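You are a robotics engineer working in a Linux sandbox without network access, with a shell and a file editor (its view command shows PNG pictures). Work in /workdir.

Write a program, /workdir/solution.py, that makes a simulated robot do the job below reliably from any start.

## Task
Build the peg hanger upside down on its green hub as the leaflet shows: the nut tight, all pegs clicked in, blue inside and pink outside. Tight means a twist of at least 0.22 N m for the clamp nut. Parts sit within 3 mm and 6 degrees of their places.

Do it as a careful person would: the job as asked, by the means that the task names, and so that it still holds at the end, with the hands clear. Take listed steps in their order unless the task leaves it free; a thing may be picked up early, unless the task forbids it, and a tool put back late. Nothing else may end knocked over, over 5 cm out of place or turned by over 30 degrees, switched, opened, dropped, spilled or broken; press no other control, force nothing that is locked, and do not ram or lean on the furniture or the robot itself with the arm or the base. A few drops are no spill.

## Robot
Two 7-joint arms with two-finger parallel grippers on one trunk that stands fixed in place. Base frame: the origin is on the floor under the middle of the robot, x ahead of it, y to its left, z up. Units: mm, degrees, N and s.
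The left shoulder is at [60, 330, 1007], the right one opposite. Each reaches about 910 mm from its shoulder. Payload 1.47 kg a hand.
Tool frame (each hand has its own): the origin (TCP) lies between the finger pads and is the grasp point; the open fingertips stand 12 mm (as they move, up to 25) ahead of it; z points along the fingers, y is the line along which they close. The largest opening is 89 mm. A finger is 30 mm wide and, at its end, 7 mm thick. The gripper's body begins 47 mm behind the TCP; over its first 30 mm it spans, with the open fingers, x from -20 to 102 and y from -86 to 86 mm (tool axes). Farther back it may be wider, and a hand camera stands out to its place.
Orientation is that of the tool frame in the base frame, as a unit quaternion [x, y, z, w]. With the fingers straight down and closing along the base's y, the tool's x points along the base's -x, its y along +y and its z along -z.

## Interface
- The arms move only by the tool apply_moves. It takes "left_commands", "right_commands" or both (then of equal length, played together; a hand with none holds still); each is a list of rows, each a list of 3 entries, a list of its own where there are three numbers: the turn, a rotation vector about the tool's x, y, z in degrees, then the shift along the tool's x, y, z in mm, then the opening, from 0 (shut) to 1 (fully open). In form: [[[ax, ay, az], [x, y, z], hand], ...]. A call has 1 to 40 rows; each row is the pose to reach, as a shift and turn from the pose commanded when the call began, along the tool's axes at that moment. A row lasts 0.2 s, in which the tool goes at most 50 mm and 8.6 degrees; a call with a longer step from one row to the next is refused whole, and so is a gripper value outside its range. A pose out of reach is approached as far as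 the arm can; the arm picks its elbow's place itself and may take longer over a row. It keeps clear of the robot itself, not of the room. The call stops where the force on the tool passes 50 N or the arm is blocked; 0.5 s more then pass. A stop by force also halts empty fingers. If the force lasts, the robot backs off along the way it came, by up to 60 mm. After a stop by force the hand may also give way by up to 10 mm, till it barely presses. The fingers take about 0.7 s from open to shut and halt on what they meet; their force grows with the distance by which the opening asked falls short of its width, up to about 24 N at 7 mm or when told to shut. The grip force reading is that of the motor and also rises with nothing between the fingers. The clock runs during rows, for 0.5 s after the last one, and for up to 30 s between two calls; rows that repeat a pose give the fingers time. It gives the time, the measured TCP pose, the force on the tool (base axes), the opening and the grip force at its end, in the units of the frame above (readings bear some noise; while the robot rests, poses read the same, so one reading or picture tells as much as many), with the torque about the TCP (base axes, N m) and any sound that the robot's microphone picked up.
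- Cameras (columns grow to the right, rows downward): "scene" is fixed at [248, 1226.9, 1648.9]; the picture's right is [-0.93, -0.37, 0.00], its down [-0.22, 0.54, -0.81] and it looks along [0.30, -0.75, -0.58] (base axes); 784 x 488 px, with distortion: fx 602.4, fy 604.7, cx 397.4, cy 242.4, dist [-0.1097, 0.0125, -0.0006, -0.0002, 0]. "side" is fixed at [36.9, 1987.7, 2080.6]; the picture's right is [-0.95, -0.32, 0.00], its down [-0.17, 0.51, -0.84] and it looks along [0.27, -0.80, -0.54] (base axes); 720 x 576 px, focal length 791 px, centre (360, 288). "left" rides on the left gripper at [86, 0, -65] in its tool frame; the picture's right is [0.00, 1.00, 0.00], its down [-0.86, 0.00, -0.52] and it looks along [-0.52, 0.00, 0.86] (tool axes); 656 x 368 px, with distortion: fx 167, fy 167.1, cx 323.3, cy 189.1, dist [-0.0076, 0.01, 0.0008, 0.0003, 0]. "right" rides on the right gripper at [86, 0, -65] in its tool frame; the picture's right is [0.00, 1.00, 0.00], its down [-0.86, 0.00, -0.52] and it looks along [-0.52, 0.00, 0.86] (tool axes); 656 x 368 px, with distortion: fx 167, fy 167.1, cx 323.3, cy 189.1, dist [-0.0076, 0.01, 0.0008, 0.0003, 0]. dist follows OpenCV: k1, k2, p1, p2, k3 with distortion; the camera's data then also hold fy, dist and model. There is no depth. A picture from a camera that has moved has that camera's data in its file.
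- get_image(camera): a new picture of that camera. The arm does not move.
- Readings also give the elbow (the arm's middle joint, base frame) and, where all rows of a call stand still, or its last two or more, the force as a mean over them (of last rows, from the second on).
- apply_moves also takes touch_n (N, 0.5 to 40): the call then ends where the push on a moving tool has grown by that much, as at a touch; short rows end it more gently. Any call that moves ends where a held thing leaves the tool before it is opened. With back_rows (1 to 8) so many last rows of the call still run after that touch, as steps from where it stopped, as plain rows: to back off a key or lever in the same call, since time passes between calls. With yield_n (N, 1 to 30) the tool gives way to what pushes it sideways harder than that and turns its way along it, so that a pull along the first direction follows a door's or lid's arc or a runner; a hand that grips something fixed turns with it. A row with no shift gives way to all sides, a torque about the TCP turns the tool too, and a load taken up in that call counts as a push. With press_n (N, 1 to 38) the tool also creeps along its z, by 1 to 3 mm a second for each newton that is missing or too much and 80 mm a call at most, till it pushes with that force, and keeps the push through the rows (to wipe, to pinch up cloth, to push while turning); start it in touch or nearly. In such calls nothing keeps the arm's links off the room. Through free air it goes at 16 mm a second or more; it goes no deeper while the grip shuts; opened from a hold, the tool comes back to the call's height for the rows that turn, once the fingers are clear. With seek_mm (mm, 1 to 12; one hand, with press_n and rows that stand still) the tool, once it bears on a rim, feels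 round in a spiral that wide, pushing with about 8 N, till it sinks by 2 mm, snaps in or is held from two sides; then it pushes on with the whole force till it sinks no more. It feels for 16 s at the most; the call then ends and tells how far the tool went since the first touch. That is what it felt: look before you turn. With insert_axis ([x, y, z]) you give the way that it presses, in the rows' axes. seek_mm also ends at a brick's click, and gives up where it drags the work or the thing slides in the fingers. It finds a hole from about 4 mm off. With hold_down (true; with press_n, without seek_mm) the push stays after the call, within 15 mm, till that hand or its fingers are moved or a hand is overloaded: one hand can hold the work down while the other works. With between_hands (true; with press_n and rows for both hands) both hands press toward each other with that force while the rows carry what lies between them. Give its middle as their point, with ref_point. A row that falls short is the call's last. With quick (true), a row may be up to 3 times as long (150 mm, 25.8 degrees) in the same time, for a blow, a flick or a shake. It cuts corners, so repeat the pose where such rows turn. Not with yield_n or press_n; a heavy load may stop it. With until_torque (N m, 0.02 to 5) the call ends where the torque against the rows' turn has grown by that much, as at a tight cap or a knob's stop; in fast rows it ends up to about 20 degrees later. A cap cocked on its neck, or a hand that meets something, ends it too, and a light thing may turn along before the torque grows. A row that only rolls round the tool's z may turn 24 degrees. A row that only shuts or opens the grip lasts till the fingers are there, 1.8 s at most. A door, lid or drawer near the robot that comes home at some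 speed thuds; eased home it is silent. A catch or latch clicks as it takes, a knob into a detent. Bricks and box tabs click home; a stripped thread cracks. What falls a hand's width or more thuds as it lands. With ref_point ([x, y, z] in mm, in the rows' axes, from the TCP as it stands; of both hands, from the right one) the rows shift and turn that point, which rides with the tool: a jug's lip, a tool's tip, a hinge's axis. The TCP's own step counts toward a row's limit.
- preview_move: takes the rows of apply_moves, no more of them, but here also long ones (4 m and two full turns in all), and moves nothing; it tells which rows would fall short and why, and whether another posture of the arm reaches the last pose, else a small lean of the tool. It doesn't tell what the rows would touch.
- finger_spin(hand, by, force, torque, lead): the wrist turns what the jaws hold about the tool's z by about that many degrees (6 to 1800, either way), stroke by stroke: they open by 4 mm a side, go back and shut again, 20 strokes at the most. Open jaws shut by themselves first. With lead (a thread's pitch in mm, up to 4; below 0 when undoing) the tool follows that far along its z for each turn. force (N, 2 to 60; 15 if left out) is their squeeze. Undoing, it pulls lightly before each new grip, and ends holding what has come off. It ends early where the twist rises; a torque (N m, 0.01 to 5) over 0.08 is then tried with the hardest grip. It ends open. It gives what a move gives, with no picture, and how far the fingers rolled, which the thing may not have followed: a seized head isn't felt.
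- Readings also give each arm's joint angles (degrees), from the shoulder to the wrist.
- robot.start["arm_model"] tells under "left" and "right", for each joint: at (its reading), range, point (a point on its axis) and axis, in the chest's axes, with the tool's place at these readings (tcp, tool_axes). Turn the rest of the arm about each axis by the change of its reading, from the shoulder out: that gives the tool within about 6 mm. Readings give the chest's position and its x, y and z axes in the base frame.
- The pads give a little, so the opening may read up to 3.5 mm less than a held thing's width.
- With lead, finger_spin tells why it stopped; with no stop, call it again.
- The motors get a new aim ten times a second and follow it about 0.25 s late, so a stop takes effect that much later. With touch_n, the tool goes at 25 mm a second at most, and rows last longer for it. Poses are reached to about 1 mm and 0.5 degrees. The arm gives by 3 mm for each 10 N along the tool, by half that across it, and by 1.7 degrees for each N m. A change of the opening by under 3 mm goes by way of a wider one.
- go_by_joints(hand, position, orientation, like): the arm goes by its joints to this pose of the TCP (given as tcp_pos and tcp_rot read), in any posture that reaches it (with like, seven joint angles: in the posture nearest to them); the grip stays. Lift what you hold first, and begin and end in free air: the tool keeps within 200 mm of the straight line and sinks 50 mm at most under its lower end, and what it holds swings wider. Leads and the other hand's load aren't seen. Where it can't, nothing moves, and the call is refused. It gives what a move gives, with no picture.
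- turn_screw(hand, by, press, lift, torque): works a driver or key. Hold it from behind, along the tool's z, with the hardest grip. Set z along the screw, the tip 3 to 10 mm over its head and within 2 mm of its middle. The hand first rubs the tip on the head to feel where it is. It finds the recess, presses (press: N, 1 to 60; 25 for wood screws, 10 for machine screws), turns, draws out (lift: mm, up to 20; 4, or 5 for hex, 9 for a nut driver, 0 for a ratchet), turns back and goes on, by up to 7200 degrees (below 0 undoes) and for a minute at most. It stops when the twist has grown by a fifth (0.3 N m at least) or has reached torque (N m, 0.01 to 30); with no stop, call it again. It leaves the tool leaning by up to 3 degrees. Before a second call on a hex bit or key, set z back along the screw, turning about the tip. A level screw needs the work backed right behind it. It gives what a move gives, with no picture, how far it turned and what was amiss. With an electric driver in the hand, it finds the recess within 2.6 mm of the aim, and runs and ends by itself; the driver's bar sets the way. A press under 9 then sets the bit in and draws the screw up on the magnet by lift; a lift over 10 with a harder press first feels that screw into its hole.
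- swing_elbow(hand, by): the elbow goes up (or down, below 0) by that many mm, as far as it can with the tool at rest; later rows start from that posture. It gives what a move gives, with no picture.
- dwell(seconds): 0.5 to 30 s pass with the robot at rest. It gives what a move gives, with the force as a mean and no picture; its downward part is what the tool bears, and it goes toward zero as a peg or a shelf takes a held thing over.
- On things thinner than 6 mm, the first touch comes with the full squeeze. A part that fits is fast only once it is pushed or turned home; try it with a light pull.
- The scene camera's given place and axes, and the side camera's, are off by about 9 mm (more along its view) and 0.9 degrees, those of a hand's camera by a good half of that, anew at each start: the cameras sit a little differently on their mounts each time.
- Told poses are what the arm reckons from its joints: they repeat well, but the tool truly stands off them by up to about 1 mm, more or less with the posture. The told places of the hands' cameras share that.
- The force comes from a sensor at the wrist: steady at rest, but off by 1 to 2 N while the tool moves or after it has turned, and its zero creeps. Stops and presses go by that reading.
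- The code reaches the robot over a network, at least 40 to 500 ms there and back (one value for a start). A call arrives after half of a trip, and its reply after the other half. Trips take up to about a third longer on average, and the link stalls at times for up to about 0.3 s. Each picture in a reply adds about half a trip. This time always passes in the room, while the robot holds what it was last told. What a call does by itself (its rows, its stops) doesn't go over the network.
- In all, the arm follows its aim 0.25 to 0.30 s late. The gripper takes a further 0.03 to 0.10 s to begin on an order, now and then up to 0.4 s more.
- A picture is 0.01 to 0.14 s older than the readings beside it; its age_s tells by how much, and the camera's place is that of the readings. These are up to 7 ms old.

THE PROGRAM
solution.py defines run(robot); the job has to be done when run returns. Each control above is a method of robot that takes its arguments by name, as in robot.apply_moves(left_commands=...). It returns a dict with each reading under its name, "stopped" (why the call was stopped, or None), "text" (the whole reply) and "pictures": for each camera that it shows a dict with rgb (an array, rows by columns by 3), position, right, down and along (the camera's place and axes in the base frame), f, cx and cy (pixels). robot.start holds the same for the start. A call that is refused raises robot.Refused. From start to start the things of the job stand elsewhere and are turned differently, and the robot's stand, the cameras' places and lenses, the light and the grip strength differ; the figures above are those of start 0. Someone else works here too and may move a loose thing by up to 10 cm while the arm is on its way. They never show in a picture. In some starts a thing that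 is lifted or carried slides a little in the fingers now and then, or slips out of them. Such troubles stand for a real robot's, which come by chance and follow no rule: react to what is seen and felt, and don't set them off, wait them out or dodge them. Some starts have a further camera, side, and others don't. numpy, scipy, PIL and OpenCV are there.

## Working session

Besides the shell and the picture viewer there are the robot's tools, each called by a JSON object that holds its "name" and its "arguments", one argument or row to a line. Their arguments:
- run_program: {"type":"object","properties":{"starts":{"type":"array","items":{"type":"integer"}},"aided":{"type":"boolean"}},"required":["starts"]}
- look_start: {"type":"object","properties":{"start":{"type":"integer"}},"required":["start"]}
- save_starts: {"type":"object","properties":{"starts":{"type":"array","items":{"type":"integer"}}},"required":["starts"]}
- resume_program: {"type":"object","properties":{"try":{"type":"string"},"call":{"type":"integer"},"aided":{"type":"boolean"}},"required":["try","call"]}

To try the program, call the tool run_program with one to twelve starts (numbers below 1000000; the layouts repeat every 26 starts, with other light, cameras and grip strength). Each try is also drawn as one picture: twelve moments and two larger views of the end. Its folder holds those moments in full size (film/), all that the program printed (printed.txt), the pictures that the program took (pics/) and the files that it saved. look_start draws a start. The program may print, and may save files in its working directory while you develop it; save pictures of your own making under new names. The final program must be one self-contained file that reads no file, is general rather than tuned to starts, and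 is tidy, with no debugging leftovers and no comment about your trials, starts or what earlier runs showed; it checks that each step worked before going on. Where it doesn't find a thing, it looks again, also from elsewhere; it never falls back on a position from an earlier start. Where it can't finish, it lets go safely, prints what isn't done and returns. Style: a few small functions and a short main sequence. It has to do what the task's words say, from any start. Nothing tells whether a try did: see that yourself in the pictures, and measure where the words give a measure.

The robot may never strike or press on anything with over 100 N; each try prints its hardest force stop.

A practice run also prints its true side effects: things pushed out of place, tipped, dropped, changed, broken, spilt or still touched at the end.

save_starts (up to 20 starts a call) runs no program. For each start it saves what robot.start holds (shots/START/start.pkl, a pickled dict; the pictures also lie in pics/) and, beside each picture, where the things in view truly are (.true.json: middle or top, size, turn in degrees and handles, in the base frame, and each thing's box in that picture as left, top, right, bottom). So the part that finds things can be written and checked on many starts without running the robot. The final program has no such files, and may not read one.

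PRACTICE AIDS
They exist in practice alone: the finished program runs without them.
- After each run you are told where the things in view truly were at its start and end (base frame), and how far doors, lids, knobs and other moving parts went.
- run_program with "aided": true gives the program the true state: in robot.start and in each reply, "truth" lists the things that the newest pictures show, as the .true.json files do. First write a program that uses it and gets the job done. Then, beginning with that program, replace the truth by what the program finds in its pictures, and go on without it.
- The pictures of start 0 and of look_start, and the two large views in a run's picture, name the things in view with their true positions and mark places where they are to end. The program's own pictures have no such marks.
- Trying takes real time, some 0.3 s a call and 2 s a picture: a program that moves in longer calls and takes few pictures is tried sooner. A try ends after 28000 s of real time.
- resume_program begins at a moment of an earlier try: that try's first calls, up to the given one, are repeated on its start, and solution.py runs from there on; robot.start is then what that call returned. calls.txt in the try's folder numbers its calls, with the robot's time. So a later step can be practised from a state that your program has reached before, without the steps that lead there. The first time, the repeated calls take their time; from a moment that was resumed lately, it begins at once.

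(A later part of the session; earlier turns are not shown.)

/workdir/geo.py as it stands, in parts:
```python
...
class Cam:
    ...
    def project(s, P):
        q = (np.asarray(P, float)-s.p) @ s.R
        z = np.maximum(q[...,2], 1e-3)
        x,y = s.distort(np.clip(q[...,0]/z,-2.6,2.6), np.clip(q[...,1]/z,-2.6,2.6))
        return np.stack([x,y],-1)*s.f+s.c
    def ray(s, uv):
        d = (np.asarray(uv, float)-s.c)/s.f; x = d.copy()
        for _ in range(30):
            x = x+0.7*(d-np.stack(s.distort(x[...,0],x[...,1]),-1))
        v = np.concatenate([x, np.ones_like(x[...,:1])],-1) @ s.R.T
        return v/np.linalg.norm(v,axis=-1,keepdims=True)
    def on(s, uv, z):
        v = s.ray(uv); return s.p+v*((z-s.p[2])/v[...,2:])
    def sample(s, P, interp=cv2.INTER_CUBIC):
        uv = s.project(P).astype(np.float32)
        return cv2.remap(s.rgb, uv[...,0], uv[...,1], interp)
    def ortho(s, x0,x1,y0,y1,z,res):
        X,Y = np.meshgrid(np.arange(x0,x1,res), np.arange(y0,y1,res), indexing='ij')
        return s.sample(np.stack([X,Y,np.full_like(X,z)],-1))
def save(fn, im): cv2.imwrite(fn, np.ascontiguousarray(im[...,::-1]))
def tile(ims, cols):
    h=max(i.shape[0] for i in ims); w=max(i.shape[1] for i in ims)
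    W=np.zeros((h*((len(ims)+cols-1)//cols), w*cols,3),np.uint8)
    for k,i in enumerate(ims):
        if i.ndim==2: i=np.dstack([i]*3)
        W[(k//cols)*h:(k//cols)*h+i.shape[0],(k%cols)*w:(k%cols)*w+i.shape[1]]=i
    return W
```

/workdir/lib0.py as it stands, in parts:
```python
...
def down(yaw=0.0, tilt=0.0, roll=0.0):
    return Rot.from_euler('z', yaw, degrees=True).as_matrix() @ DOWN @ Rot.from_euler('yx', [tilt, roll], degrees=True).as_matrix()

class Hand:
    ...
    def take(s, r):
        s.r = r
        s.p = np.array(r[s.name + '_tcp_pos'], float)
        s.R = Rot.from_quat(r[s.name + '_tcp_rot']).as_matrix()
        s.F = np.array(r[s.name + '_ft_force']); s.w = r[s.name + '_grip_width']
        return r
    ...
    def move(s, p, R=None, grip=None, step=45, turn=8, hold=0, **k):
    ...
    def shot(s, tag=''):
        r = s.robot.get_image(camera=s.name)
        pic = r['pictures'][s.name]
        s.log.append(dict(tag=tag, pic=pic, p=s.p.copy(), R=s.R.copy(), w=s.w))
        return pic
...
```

View /workdir/tmp/a.png

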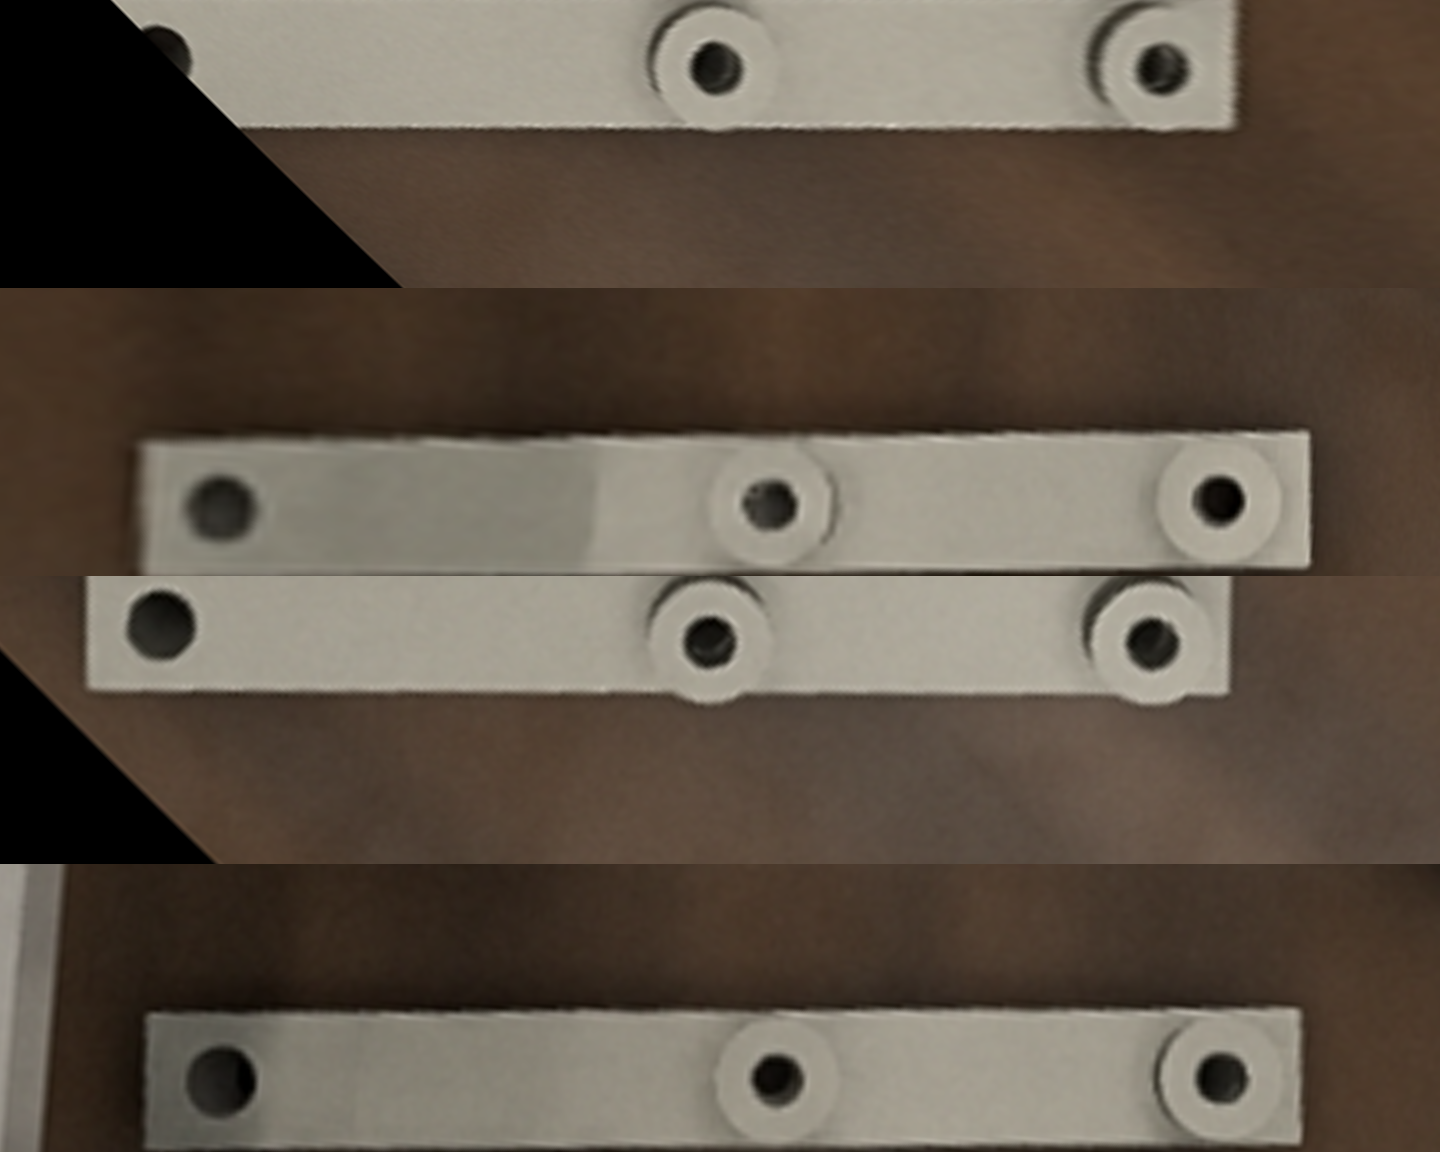

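View /workdir/tmp/b.png

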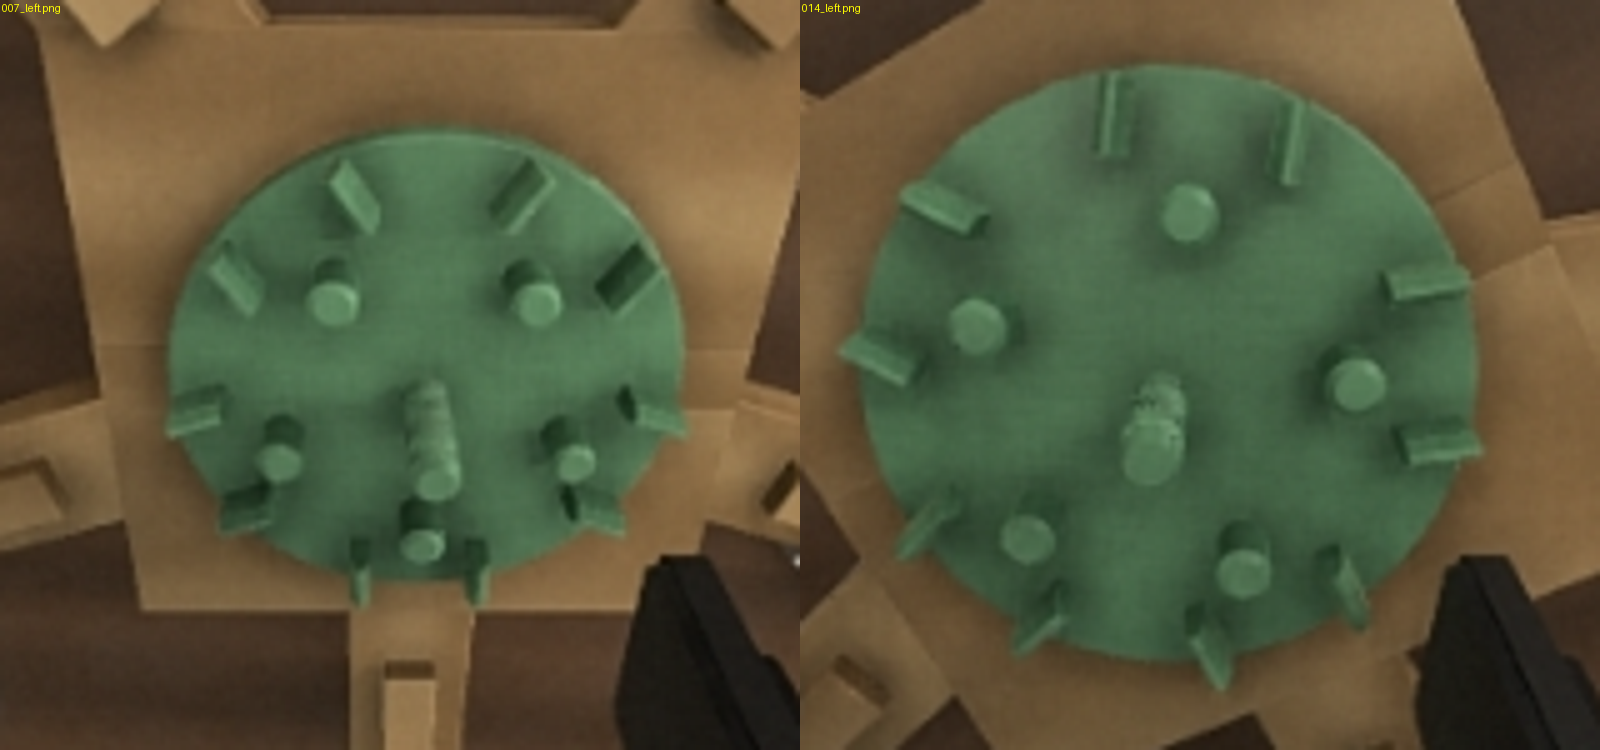

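```bash
cd /workdir; cat > t2.py <<'EOF'
from geo import *
from scipy.optimize import least_squares
from scipy import ndimage as ni
L=pickle.load(open('runs/003_start0/left_log.pkl','rb'))
arms=[([537.0, 418.0], 44.0), ([597.0, 323.0], 175.0), ([500.0, 210.0], 75.0), ([718.0, 401.0], 175.0), ([779.0, 285.0], 51.0)]
def hole(c,P,search):
    res=.25; n=int((search+9)/res); g=np.arange(-n,n+1)*res
    X,Y=np.meshgrid(g,g,indexing='ij'); Q=P+np.stack([X,Y,0*X],-1)
    uv=c.project(Q)
    if uv.min()<0 or uv[...,0].max()>655 or uv[...,1].max()>367: 
        u=c.project(P)
        if not(8<u[0]<648 and 8<u[1]<360): return None
    im=c.sample(Q).astype(np.float32)[...,2]
    r=np.hypot(*np.meshgrid(*[np.arange(-30,31)*res]*2))
    T=np.clip((r-3.6)/1.5+.5,0,1).astype(np.float32); M=(r<7.2).astype(np.float32)
    s=cv2.matchTemplate(im,T,cv2.TM_CCOEFF_NORMED,mask=M); s[~np.isfinite(s)]=0
    i,j=np.unravel_index(s.argmax(),s.shape)
    if s[i,j]<.85: return None
    w=im[i:i+61,j:j+61]; wh=np.median(w[(r>5.5)&(r<7)]); dk=np.median(w[r<2])
    if wh-dk<40: return None
    a=np.clip((wh-w)/(wh-dk)*2-.5,0,1)*(r<6)
    ci,cj=ni.center_of_mass(a)
    return c.project(P+np.array([(i+ci-n)*res,(j+cj-n)*res,0])), 2*np.sqrt(a.sum()/np.pi)*res
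pts=np.array([[a[0]+s*np.cos(np.radians(y)),a[1]+s*np.sin(np.radians(y)),z] for a,y in arms for s,z in((-66.5,732),(6.5,734),(66.5,734))])
x=np.r_[np.zeros(6),pts.ravel()]
for it in range(3):
    obs=[]
    for k,l in enumerate(L):
        c=Cam(l['pic'],x[:3],x[3:6])
        for j,P in enumerate(x[6:].reshape(-1,3)):
            if np.linalg.norm(P-c.p)>330: continue
            o=hole(c,P,16 if it==0 else 3)
            if o is not None: obs.append((k,j,o[0],o[1]))
    def f(x):
        C=[Cam(l['pic'],x[:3],x[3:6]) for l in L]; P=x[6:].reshape(-1,3)
        return np.r_[np.concatenate([C[k].project(P[j])-uv for k,j,uv,_ in obs]),(P-pts).ravel()*.003]
    r=least_squares(f,x,loss='soft_l1',f_scale=.3); x=r.x
    print(len(obs),np.round(x[:6],2),np.sqrt(np.mean(r.fun[:2*len(obs)]**2)))
P=x[6:].reshape(-1,3)
print(np.round(np.c_[P,P-pts,[sum(o[1]==j for o in obs) for j in range(15)],[np.median([o[3] for o in obs if o[1]==j]) for j in range(15)]],2))
for a in P.reshape(5,3,3): print(np.linalg.norm(a[1,:2]-a[0,:2]),np.linalg.norm(a[2,:2]-a[1,:2]))
print(np.sqrt(np.diag(np.linalg.inv(r.jac.T@r.jac)))[:6]*.3)
for k in range(len(L)):
    e=np.array([r.fun[2*i:2*i+2] for i,o in enumerate(obs) if o[0]==k])
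    if len(e): print(k,len(e),np.round(e.mean(0),2),np.round(e.std(0),2))
np.save('tmp/cal0.npy',x[:6])
EOF
python3 t2.py
```

```text
52 [ 6.82  1.58 -5.19  0.24  0.57 -0.13] 0.2014831397649896
48 [ 7.45  1.31 -5.14  0.2   0.56 -0.09] 0.16364263183538105
48 [ 7.45  1.31 -5.13  0.2   0.56 -0.09] 0.1635235379494665
[[ 4.8875e+02  3.7154e+02  7.3365e+02 -4.2000e-01 -2.6000e-01  1.6500e+00
   2.0000e+00  8.7400e+00]
 [ 5.4114e+02  4.2256e+02  7.3439e+02 -5.3000e-01  4.0000e-02  3.9000e-01
   4.0000e+00  6.4500e+00]
 [ 5.8253e+02  4.6319e+02  7.3448e+02 -2.3100e+00 -1.0000e+00  4.8000e-01
   4.0000e+00  6.4500e+00]
 [ 6.6203e+02  3.1653e+02  7.3255e+02 -1.2100e+00 -6.7000e-01  5.5000e-01
   3.0000e+00  8.7900e+00]
 [ 5.8979e+02  3.2293e+02  7.3455e+02 -7.4000e-01 -6.3000e-01  5.5000e-01
   5.0000e+00  6.4400e+00]
 [ 5.3223e+02  3.2810e+02  7.3436e+02  1.4800e+00 -6.9000e-01  3.6000e-01
   5.0000e+00  6.3000e+00]
 [ 4.8188e+02  1.4643e+02  7.3111e+02 -9.1000e-01  6.7000e-01 -8.9000e-01
   5.0000e+00  8.9700e+00]
 [ 5.0042e+02  2.1716e+02  7.3402e+02 -1.2700e+00  8.8000e-01  2.0000e-02
   3.0000e+00  6.3900e+00]
 [ 5.1533e+02  2.7285e+02  7.3382e+02 -1.8900e+00 -1.3800e+00 -1.8000e-01
   6.0000e+00  6.6000e+00]
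 [ 7.8425e+02  3.9454e+02  7.3242e+02  0.0000e+00 -6.6000e-01  4.2000e-01
   2.0000e+00  8.6500e+00]
 [ 7.1152e+02  4.0157e+02  7.3400e+02  0.0000e+00  0.0000e+00  0.0000e+00
   0.0000e+00         nan]
 [ 6.5314e+02  4.0672e+02  7.3412e+02  1.3800e+00 -8.0000e-02  1.2000e-01
   2.0000e+00  6.3200e+00]
 [ 7.3687e+02  2.3258e+02  7.3099e+02 -2.9000e-01 -7.4000e-01 -1.0100e+00
   1.0000e+00  8.1900e+00]
 [ 7.8316e+02  2.8939e+02  7.3457e+02  7.0000e-02 -6.6000e-01  5.7000e-01
   4.0000e+00  6.4900e+00]
 [ 8.1909e+02  3.3400e+02  7.3499e+02 -1.7600e+00 -2.6800e+00  9.9000e-01
   2.0000e+00  6.1700e+00]]
73.12765376008352 57.99877702306984
72.52686356327527 57.792193026806785
73.11956255064524 57.65244740161664
73.06174470801437 58.61535156235148
73.2769637807043 57.28727444892839
[0.50609069 0.3771971  0.36606296 0.06368651 0.05374065 0.03969864]
0 1 [-0.18 -0.08] [0. 0.]
1 1 [-0.    0.29] [0. 0.]
2 3 [0.01 0.23] [0.03 0.04]
3 2 [-0.03  0.11] [0.03 0.11]
4 1 [-0.33  0.25] [0. 0.]
5 1 [ 0.56 -0.53] [0. 0.]
6 2 [ 0.24 -0.29] [0.1  0.14]
7 10 [ 0.02 -0.02] [0.08 0.1 ]
8 9 [ 0.01 -0.01] [0.22 0.06]
9 7 [0.02 0.03] [0.07 0.18]
10 8 [ 0.06 -0.08] [0.07 0.05]
11 3 [-0.06  0.01] [0.08 0.02]
numpy/_core/fromnumeric.py:3860: RuntimeWarning: Mean of empty slice.
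  return _methods._mean(a, axis=axis, dtype=dtype,
numpy/_core/_methods.py:144: RuntimeWarning: invalid value encountered in scalar divide
  ret = ret.dtype.type(ret / rcount)
```

```bash
cd /workdir; cat > t3.py <<'EOF'
from geo import *
from scipy.optimize import least_squares
np.set_printoptions(suppress=True,linewidth=150)
L=pickle.load(open('runs/003_start0/left_log.pkl','rb')); x=np.load('tmp/cal0.npy')
C=[Cam(l['pic'],x[:3],x[3:]) for l in L]
def tri(obs):
    A=np.zeros((3,3));b=np.zeros(3)
    for k,uv in obs:
        v=C[k].ray(np.array(uv,float)); M=np.eye(3)-np.outer(v,v); A+=M; b+=M@C[k].p
    return np.linalg.solve(A,b)
# disc rim fit
def rim(c,h,R):
    a=np.radians(np.arange(0,360,3.)); d=np.stack([np.cos(a),np.sin(a),0*a],-1); rr=np.arange(-8,8,.1)
    im=c.sample(h+d[:,None]*(R+rr)[None,:,None]).astype(float); g=im[...,1]-im[...,0]
    i=np.argmin(np.abs(g-(g[:,:30].mean(1,keepdims=True)+g[:,-30:].mean(1,keepdims=True))/2),1)
    return c.project(h+d*(R+rr[i])[:,None])
p=np.array([650,86,790,45.])
ks=[0,1,2,3,4,5,6]
for it in range(5):
    U=[rim(C[k],p[:3],p[3]) for k in ks]
    f=lambda p:np.concatenate([np.linalg.norm(C[k].on(u,p[2])[:,:2]-p[:2],axis=1)-p[3] for k,u in zip(ks,U)])
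    r=least_squares(f,p,loss='cauchy',f_scale=.3);p=r.x;print(p,np.median(abs(r.fun)))
def consist(P0,half,zs,ks):
    g=np.arange(-half,half,.25);X,Y=np.meshgrid(g,g,indexing='ij')
    return [np.mean([C[k].sample(np.stack([P0[0]+X,P0[1]+Y,0*X+z],-1)) for k in ks],0).astype(np.uint8) for z in zs]
ims=[]
for z in (0,6,9,12,28,32):
    g=np.arange(-52,52,.2);X,Y=np.meshgrid(g,g,indexing='ij')
    im=np.mean([C[k].sample(np.stack([p[0]+X,p[1]+Y,0*X+p[2]+z],-1)) for k in (2,3,4,5)],0)
    ims.append(np.clip((im-40)*2.2,0,255).astype(np.uint8))
save('tmp/a.png',tile(ims,3))
ims=[C[k].ortho(p[0]-200,p[0]+200,p[1]-200,p[1]+200,p[2],.5) for k in (0,6)]
save('tmp/b.png',tile(ims,2))
EOF
python3 t3.py
```

```text
[649.0826485   87.81475026 790.42016832  40.91581776] 2.403612990583426
[647.89642546  88.83578937 791.66059605  36.82560932] 3.459104915471137
[648.09610627  85.82765565 793.7020944   32.00501129] 1.8707103873820596
[648.09525985  82.00665491 796.03135135  27.74610623] 2.098727478509387
[649.84812848  77.87918934 795.65438204  23.88550247] 1.988291030586625
```

View /workdir/tmp/a.png

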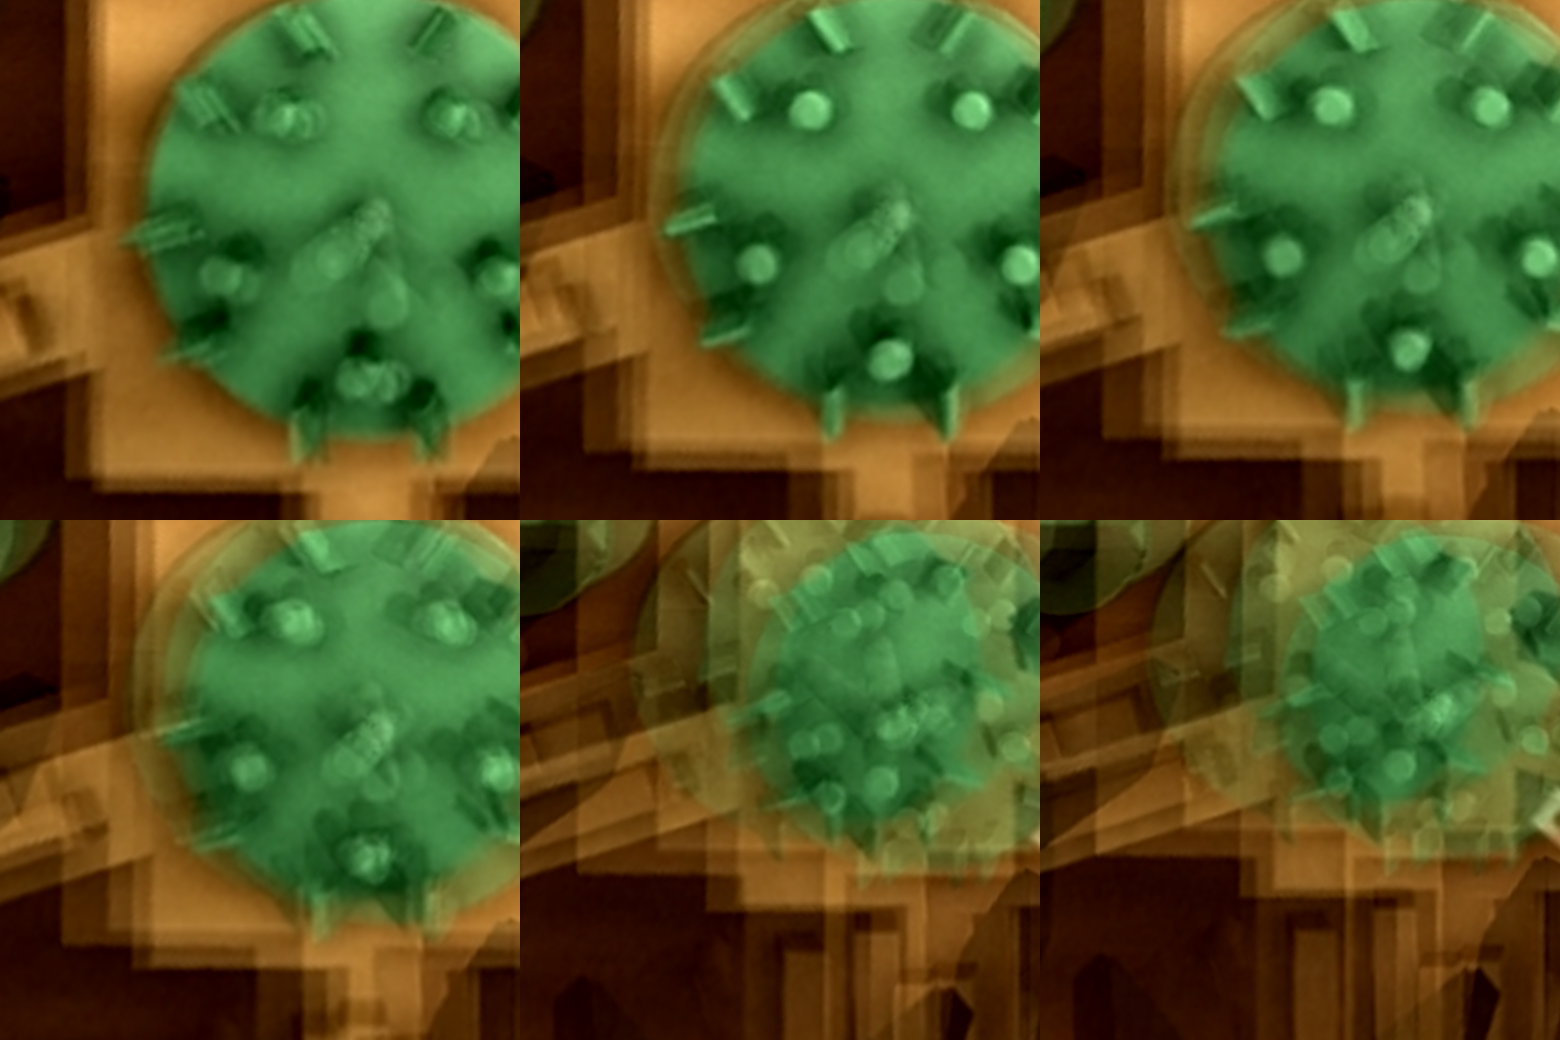

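View /workdir/tmp/b.png

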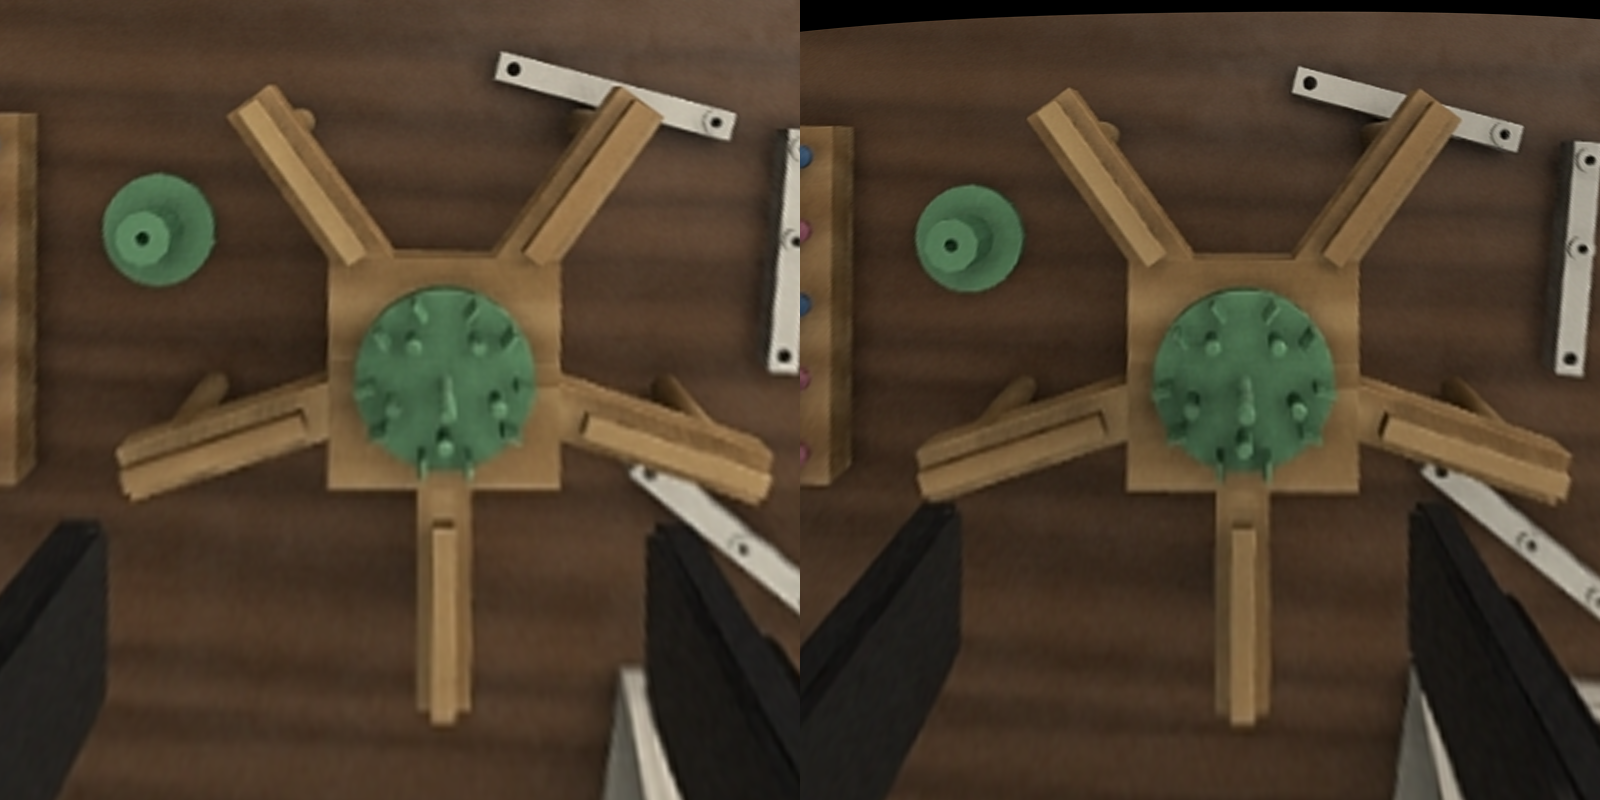

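```bash
cd /workdir; sed -i 's/p=np.array(\[650,86,790,45.\])/p=np.array([640,100,793,45.])/; s/for z in (0,6,9,12,28,32)/for z in (0,8,10,26,30,34)/' t3.py; cat >> t3.py <<'EOF'
# photo-consistency heights
def best(P0,half,zs,ks):
    g=np.arange(-half,half,.25);X,Y=np.meshgrid(g,g,indexing='ij');M=np.hypot(X,Y)<half;out=[]
    for z in zs:
        S=np.array([C[k].sample(np.stack([P0[0]+X,P0[1]+Y,0*X+z],-1))[...,1][M].astype(float) for k in ks])
        S=(S-S.mean(1,keepdims=True))/S.std(1,keepdims=True); out.append(np.mean(S.mean(0)**2))
    return zs[np.argmax(out)],max(out)
for a in range(5):
    u=np.array([np.cos(a*2*np.pi/5),np.sin(a*2*np.pi/5)])
    print('pin',a,best(p[:2]+27*u,5.5,np.arange(790,815,.25),(2,3,4,5,6)))
print('stud',best(p[:2],4.5,np.arange(810,840,.25),(2,3,4,5)))
ims=[]
for a in (2,3,1):
  for z in (p[2]-6,p[2]):
    u=np.array([np.cos(a*2*np.pi/5),np.sin(a*2*np.pi/5),0]);v=np.array([-u[1],u[0],0])
    S,T=np.meshgrid(np.arange(0,190,.125),np.arange(-20,20,.25/1.5))
    ims.append(np.mean([C[k].sample(np.array([p[0],p[1],z])+S[...,None]*u+T[...,None]*v) for k in (0,6)],0).astype(np.uint8))
save('tmp/b.png',tile(ims[:4],1))
EOF
python3 t3.py
```

```text
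[641.81712287  99.91168405 791.66767663  46.52260357] 0.42134488253326907
[641.8203591   99.89881643 791.69676196  46.51567366] 0.4123918300083922
[641.8186864   99.89500544 791.69970282  46.51805286] 0.4038409552912441
[641.82025961  99.90150675 791.69724876  46.51659606] 0.40394970367739447
[641.82582101  99.89561836 791.68793814  46.52068642] 0.40333433654419437
pin 0 (np.float64(802.5), np.float64(0.7807414275468911))
pin 1 (np.float64(802.75), np.float64(0.8351193853780042))
pin 2 (np.float64(803.0), np.float64(0.7754461333873025))
pin 3 (np.float64(803.5), np.float64(0.77599028174872))
pin 4 (np.float64(804.0), np.float64(0.724023452572973))
stud (np.float64(816.75), np.float64(0.6061469288906004))
```

View /workdir/tmp/a.png

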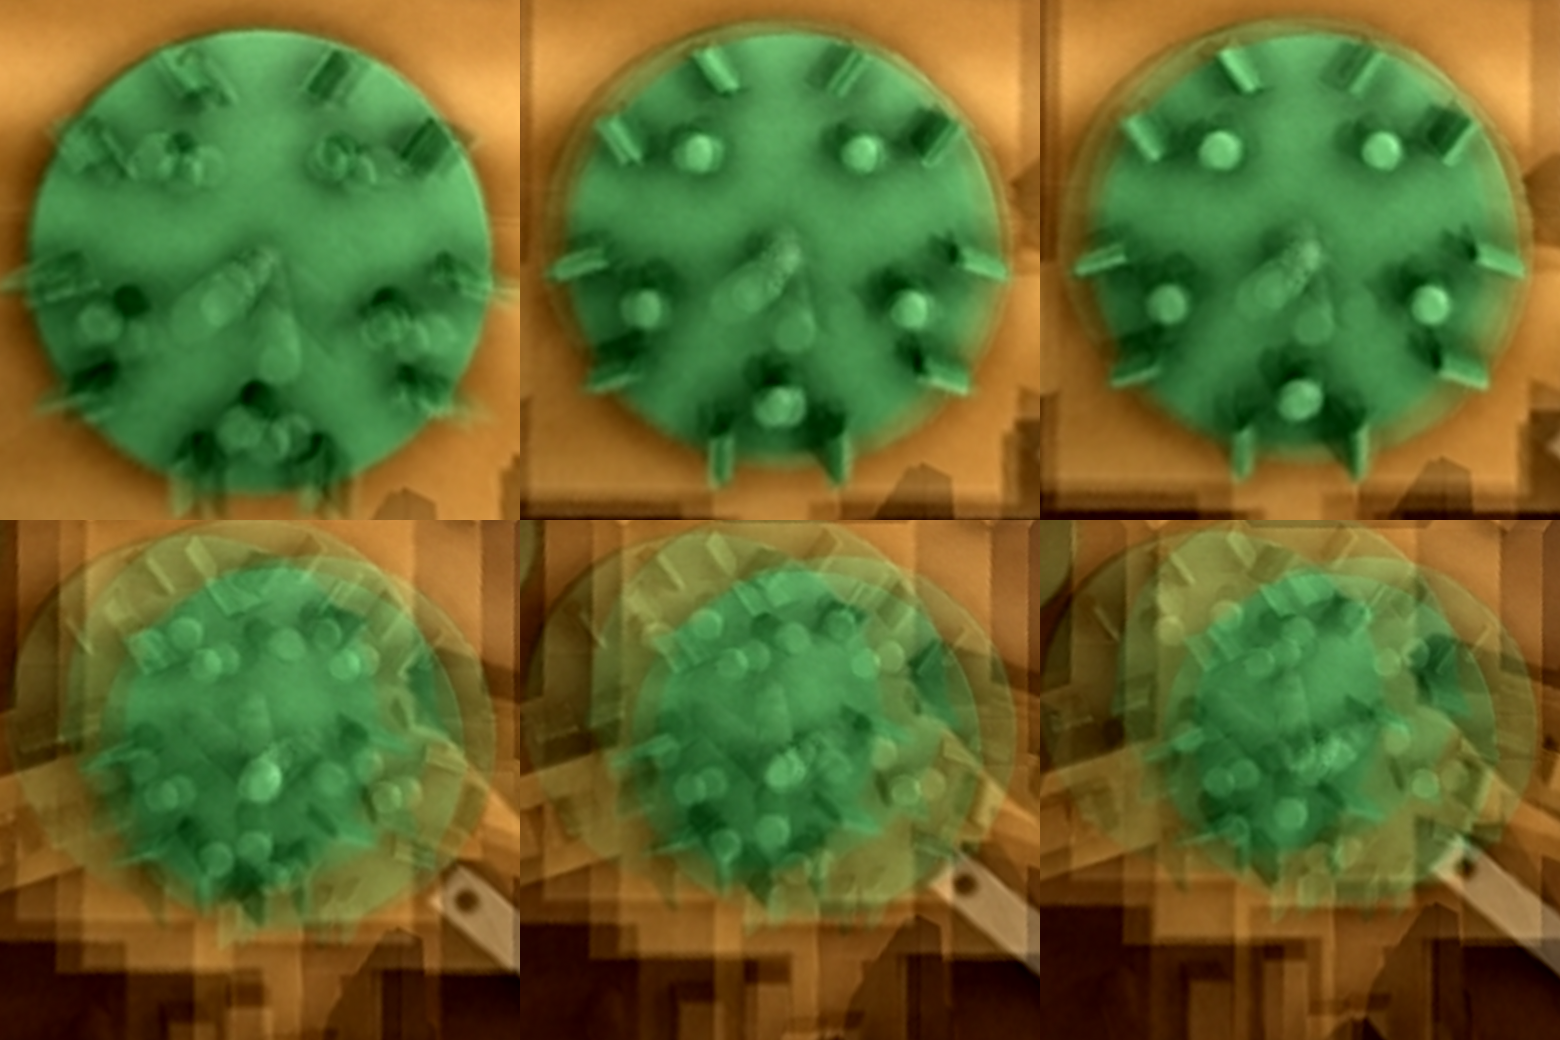

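View /workdir/tmp/b.png

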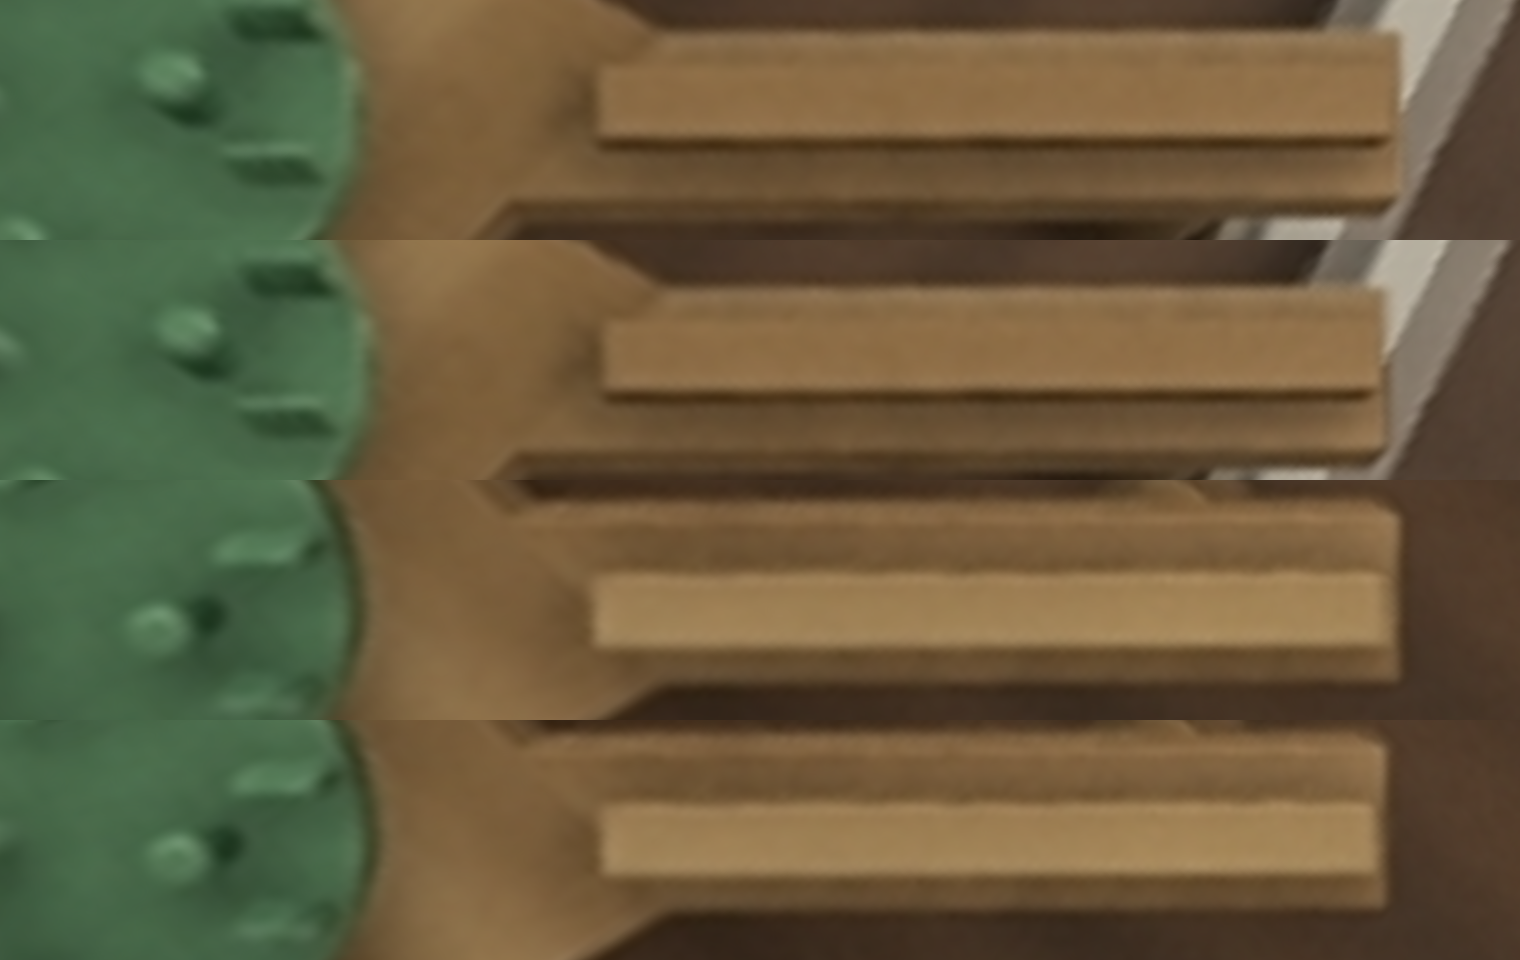

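```bash
cd /workdir; cat > kin.py <<'EOF'
import numpy as np
from scipy.spatial.transform import Rotation as Rot
def spin(axis, deg):
    a = np.radians(np.asarray(deg, float))[..., None, None]
    K = np.cross(np.eye(3), np.asarray(axis, float)[..., None, :])
    return np.eye(3) + np.sin(a) * K + (1 - np.cos(a)) * (K @ K)
class Kin:
    def __init__(s, start, name):
        m = start['arm_model'][name]
        chest = np.array(start['chest position'])
        s.at, s.range = np.array(m['at']), np.array(m['range'])
        s.point = np.array(m['point']) + chest
        s.axis = np.array(m['axis']); s.axis /= np.linalg.norm(s.axis, axis=1)[:, None]
        s.tcp = np.array(m['tcp']) + chest
        s.R = Rot.from_matrix(np.array(m['tool_axes']).T).as_matrix()
    def fk(s, q):
        q = np.atleast_2d(q); n = len(q)
        A = np.tile(np.eye(3), (n, 1, 1)); t = np.zeros((n, 3)); P, X = [], []
        for j in range(7):
            P.append(A @ s.point[j] + t); X.append(A @ s.axis[j])
            A = A @ spin(s.axis[j], q[:, j] - s.at[j])
            t = P[-1] - A @ s.point[j]
        return A @ s.tcp + t, A @ s.R, np.stack(P, 1), np.stack(X, 1)
EOF
cat > t4.py <<'EOF'
from kin import *
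import pickle
np.set_printoptions(suppress=True,precision=2,linewidth=150)
st=pickle.load(open('shots/0/start.pkl','rb'))
for n in('left','right'):
    k=Kin(st,n)
    for q in ([0]*7,[0,0,0,90,0,90,0],[20,0,0,90,0,90,0],[0,0,0,90,0,90,20],[0,20,0,90,0,90,0],[0,0,20,90,0,90,0],[0,0,0,90,20,90,0]):
        p,R,P,X=k.fk(q); print(n,q,p[0],R[0].T.ravel())
    print(np.c_[k.fk([0]*7)[2][0],k.fk([0]*7)[3][0]])
k=Kin(st,'left'); print(k.fk([-26.2, 84.5, 105.3, 52.9, -106.0, 83.1, -154.3])[0], [840,299,939]); print(k.fk([23.4, 59.9, -9.7, 26.7, 13.9, 108.6, -159.9])[0],[636.2, 79.7, 951.3])
k=Kin(st,'right'); print(k.fk([-105.6, -41.7, 108.2, 112.4, 46.0, 61.5, 161.9])[0],[563.8, -215.5, 851.9])
EOF
python3 t4.py
```

```text
left [0, 0, 0, 0, 0, 0, 0] [ -40.74  329.77 1889.34] [-1. -0.  0.  0. -1. -0.  0. -0.  1.]
left [0, 0, 0, 90, 0, 90, 0] [ 531.07  329.96 1130.76] [ 1.  0. -0.  0. -1. -0. -0.  0. -1.]
left [20, 0, 0, 90, 0, 90, 0] [ 502.7   168.91 1130.76] [ 0.94 -0.34 -0.   -0.34 -0.94 -0.   -0.    0.   -1.  ]
left [0, 0, 0, 90, 0, 90, 20] [ 531.08  329.94 1130.76] [ 0.94  0.34 -0.    0.34 -0.94 -0.   -0.    0.   -1.  ]
left [0, 20, 0, 90, 0, 90, 0] [544.97 329.96 962.25] [ 0.94  0.   -0.34  0.   -1.   -0.   -0.34  0.   -0.94]
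left [0, 0, 20, 90, 0, 90, 0] [ 502.69  168.92 1130.76] [ 0.94 -0.34 -0.   -0.34 -0.94 -0.   -0.    0.   -1.  ]
left [0, 0, 0, 90, 20, 90, 0] [ 531.09  245.54 1145.66] [ 1.    0.   -0.    0.   -0.94  0.34 -0.   -0.34 -0.94]
[[  60.2   329.9  1007.1     0.      0.     -1.  ]
 [  60.2   329.9  1007.1    -0.      1.      0.  ]
 [  60.22  329.91 1300.09   -0.     -0.     -1.  ]
 [ 112.72  329.96 1300.05   -0.      1.      0.  ]
 [  35.17  329.88 1642.5    -0.      0.     -1.  ]
 [  35.17  329.88 1642.5    -0.      1.      0.  ]
 [ -40.81  329.81 1739.54   -0.      0.     -1.  ]]
right [0, 0, 0, 0, 0, 0, 0] [ -41.08 -330.11 1889.37] [-1. -0. -0.  0. -1.  0. -0.  0.  1.]
right [0, 0, 0, 90, 0, 90, 0] [ 531.33 -330.1  1130.8 ] [ 1.  0.  0.  0. -1.  0.  0. -0. -1.]
right [20, 0, 0, 90, 0, 90, 0] [ 502.91 -168.96 1130.8 ] [ 0.94  0.34  0.    0.34 -0.94  0.    0.   -0.   -1.  ]
right [0, 0, 0, 90, 0, 90, 20] [ 531.31 -330.1  1130.8 ] [ 0.94 -0.34  0.   -0.34 -0.94  0.    0.   -0.   -1.  ]
right [0, 20, 0, 90, 0, 90, 0] [ 545.22 -330.09  962.2 ] [ 0.94  0.   -0.34  0.   -1.    0.   -0.34 -0.   -0.94]
right [0, 0, 20, 90, 0, 90, 0] [ 502.92 -168.95 1130.8 ] [ 0.94  0.34  0.    0.34 -0.94  0.    0.   -0.   -1.  ]
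right [0, 0, 0, 90, 20, 90, 0] [ 531.32 -245.67 1145.67] [ 1.    0.    0.    0.   -0.94 -0.34  0.    0.34 -0.94]
[[  60.2  -330.1  1007.1     0.      0.      1.  ]
 [  60.2  -330.1  1007.1    -0.      1.      0.  ]
 [  60.17 -330.08 1300.09    0.     -0.      1.  ]
 [ 112.68 -330.05 1300.06   -0.      1.     -0.  ]
 [  35.1  -330.07 1642.52   -0.      0.      1.  ]
 [  35.1  -330.07 1642.52   -0.      1.     -0.  ]
 [ -41.03 -330.08 1739.57   -0.      0.      1.  ]]
[[840.2  299.42 939.15]] [840, 299, 939]
[[636.17  79.88 951.1 ]] [636.2, 79.7, 951.3]
[[ 564.49 -215.81  852.33]] [563.8, -215.5, 851.9]
```

```bash
cd /workdir; cat >> kin.py <<'EOF'
    def ik(s, p, R, q3=0.0):
        p = np.atleast_2d(np.array(p, float)); R = np.array(R).reshape(-1, 3, 3); n = len(p)
        d = p - 200 * R[:, :, 2] - s.point[0]; side = np.sign(s.axis[0, 2])
        az = np.degrees(np.arctan2(d[:, 1], d[:, 0]))
        q = np.tile([0, 30, q3, 75, 0, 60, 0.], (n, 1)); q[:, 0] = side * az
        for it in range(40):
            t, A, P, X = s.fk(q)
            if it == 0:
                B = A.transpose(0, 2, 1) @ R
                q[:, 6] = side * -np.degrees(np.arctan2(B[:, 1, 0] - B[:, 0, 1], B[:, 0, 0] + B[:, 1, 1])) * -1
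                continue
            e = np.c_[(p - t) / 300, Rot.from_matrix(R @ A.transpose(0, 2, 1)).as_rotvec()]
            J = np.concatenate([np.cross(X, t[:, None] - P) / 300, X], 2); J[:, 2] = 0
            dq = np.degrees(J @ np.linalg.solve(J.transpose(0, 2, 1) @ J + 1e-3 * np.eye(6), e[..., None]))[..., 0]
            q += dq / np.maximum(1, abs(dq).max(1) / 25)[:, None]
            q[:, 3] = np.maximum(q[:, 3], 27)
        q[:, 6] = (q[:, 6] + 180) % 360 - 180
        return q, np.linalg.norm(e, axis=1) * 300
EOF
cat lib0.py kin.py > solution.py; cat >> solution.py <<'EOF'

def pose(yaw, tilt=0.0):
    """camera toward azimuth yaw; tilt>0: fingers point that way"""
    return down(yaw + 180, tilt)

def goj(h, k, p, R):
    q, e = k.ik(p, R)
    try:
        r = h.take(h.robot.go_by_joints(hand=h.name, position=[float(x) for x in p], orientation=[float(x) for x in Rot.from_matrix(R).as_quat()], like=[float(x) for x in q[0]]))
        print('goj', np.round(p), np.round(q[0]), e.round(1), '->', h.p, r[h.name + '_joint angles'], r['t'], r['text'].split('\n')[0][:200])
    except h.robot.Refused as x:
        print('refused', np.round(p), np.round(q[0]), e, x)

def mv(h, p, R=None, **k):
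    r = h.move(p, R, **k)
    print('mv', np.round(p, 1), '->', h.p, r[h.name + '_joint angles'], r['t'], r['stopped'], h.F, h.w, r[h.name + '_grip_force'])
    return r

def run(robot):
    L, Rr = Hand(robot, 'left'), Hand(robot, 'right')
    kl, kr = Kin(robot.start, 'left'), Kin(robot.start, 'right')
    goj(L, kl, (600, 300, 1000), pose(0))
    L.shot('a')
    mv(L, (800, 300, 900), pose(0, 75)); L.shot('leaf')
    mv(L, (850, 300, 850), pose(0, 75)); L.shot('leaf')
    mv(L, (840, 300, 800), pose(0, 60)); L.shot('leaf')
    mv(L, (840, 230, 800), pose(0, 60)); L.shot('leaf')
    mv(L, (840, 350, 800), pose(0, 60)); L.shot('leaf')
    mv(L, (600, 300, 1000), pose(0))
    goj(Rr, kr, (532, -245, 950), pose(0))
    Rr.shot('b')
    mv(Rr, (532, -245, 860), grip=.45); Rr.shot('b')
    mv(Rr, (532, -245, 812)); Rr.shot('b')
    mv(Rr, (532, -245, 812), grip=0, hold=2); Rr.shot('b')
    mv(Rr, (532, -245, 850), step=5); Rr.shot('b')
    mv(Rr, (500, -100, 1000)); Rr.shot('b')
    for yaw, dz in ((-90, -50), (-50, -50), (-90, 0)):
        R = pose(yaw, 90 + 20)
        along = R @ np.array([-0.5175, 0, 0.8557])
        target = np.array([500, -100, 1000 + dz])
        p = target - along * 165 - R @ np.array([86, 0, -65.])
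        goj(L, kl, p, R) if dz == -50 and yaw == -90 else mv(L, p, R)
        L.shot('peg')
    for yaw in (45, 90):
        mv(Rr, (500, -100, 1000), pose(yaw)); L.shot('peg')
    L.save(); Rr.save()
EOF
python3 - <<'EOF'
import pickle,numpy as np,time
exec(open('/workdir/solution.py').read())
st=pickle.load(open('/workdir/shots/0/start.pkl','rb'))
np.set_printoptions(suppress=True,precision=1,linewidth=150)
for n in('left','right'):
    k=Kin(st,n)
    for p,R in (((600,0,900),pose(0)),((600,0,900),pose(100)),((600,0,900),pose(-100,30)),((851,0,860),pose(0,60)),((850,300,850),pose(0,75)),((500,0,1000),pose(-90,110))):
        t=time.time();q,e=k.ik(p,R);print(n,p,R[:,2],R[:,0],q[0],e,round(time.time()-t,3))
EOF
```

```text
left (600, 0, 900) [ 0.  0. -1.] [ 1. -0.  0.] [31.4 35.4  0.  78.7  0.  65.9 31.4] [0.] 0.013
left (600, 0, 900) [ 0.  0. -1.] [-0.2  1.   0. ] [ 31.4  35.3   0.   78.7   0.   65.9 131.4] [0.] 0.012
left (600, 0, 900) [-0.1 -0.5 -0.9] [-0.2 -0.9  0.5] [ 22.7  30.6   0.   91.1  35.7  56.7 -96.9] [0.] 0.012
left (851, 0, 860) [ 0.9 -0.  -0.5] [ 0.5 -0.   0.9] [ 23.8  67.2   0.   50.3 -77.6  20.9  89.2] [0.] 0.012
left (850, 300, 850) [ 1.  -0.  -0.3] [ 0.3 -0.   1. ] [  3.6  63.6   0.   84.4   5.1 -43.1  -2.8] [0.] 0.012
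left (500, 0, 1000) [-0.  -0.9  0.3] [0.  0.3 0.9] [  10.5   27.2    0.   124.6  108.7  102.7 -151.6] [0.] 0.012
right (600, 0, 900) [ 0.  0. -1.] [ 1. -0.  0.] [31.4 35.3  0.  78.7  0.  65.9 31.5] [0.] 0.012
right (600, 0, 900) [ 0.  0. -1.] [-0.2  1.   0. ] [ 31.4  35.3   0.   78.7   0.   65.9 -68.6] [0.] 0.012
right (600, 0, 900) [-0.1 -0.5 -0.9] [-0.2 -0.9  0.5] [ 40.1  80.3   0.   27.  -22.5 122.8 131.3] [140.9] 0.012
right (851, 0, 860) [ 0.9 -0.  -0.5] [ 0.5 -0.   0.9] [ 23.8  67.2   0.   50.3 -77.6  21.   89.2] [0.] 0.012
right (850, 300, 850) [ 1.  -0.  -0.3] [ 0.3 -0.   1. ] [ 45.1  99.4   0.   27.  -67.8  44.   75.9] [167.2] 0.012
right (500, 0, 1000) [-0.  -0.9  0.3] [0.  0.3 0.9] [  56.6  108.9    0.    27.  -113.8  145.3   74.6] [253.9] 0.012
```

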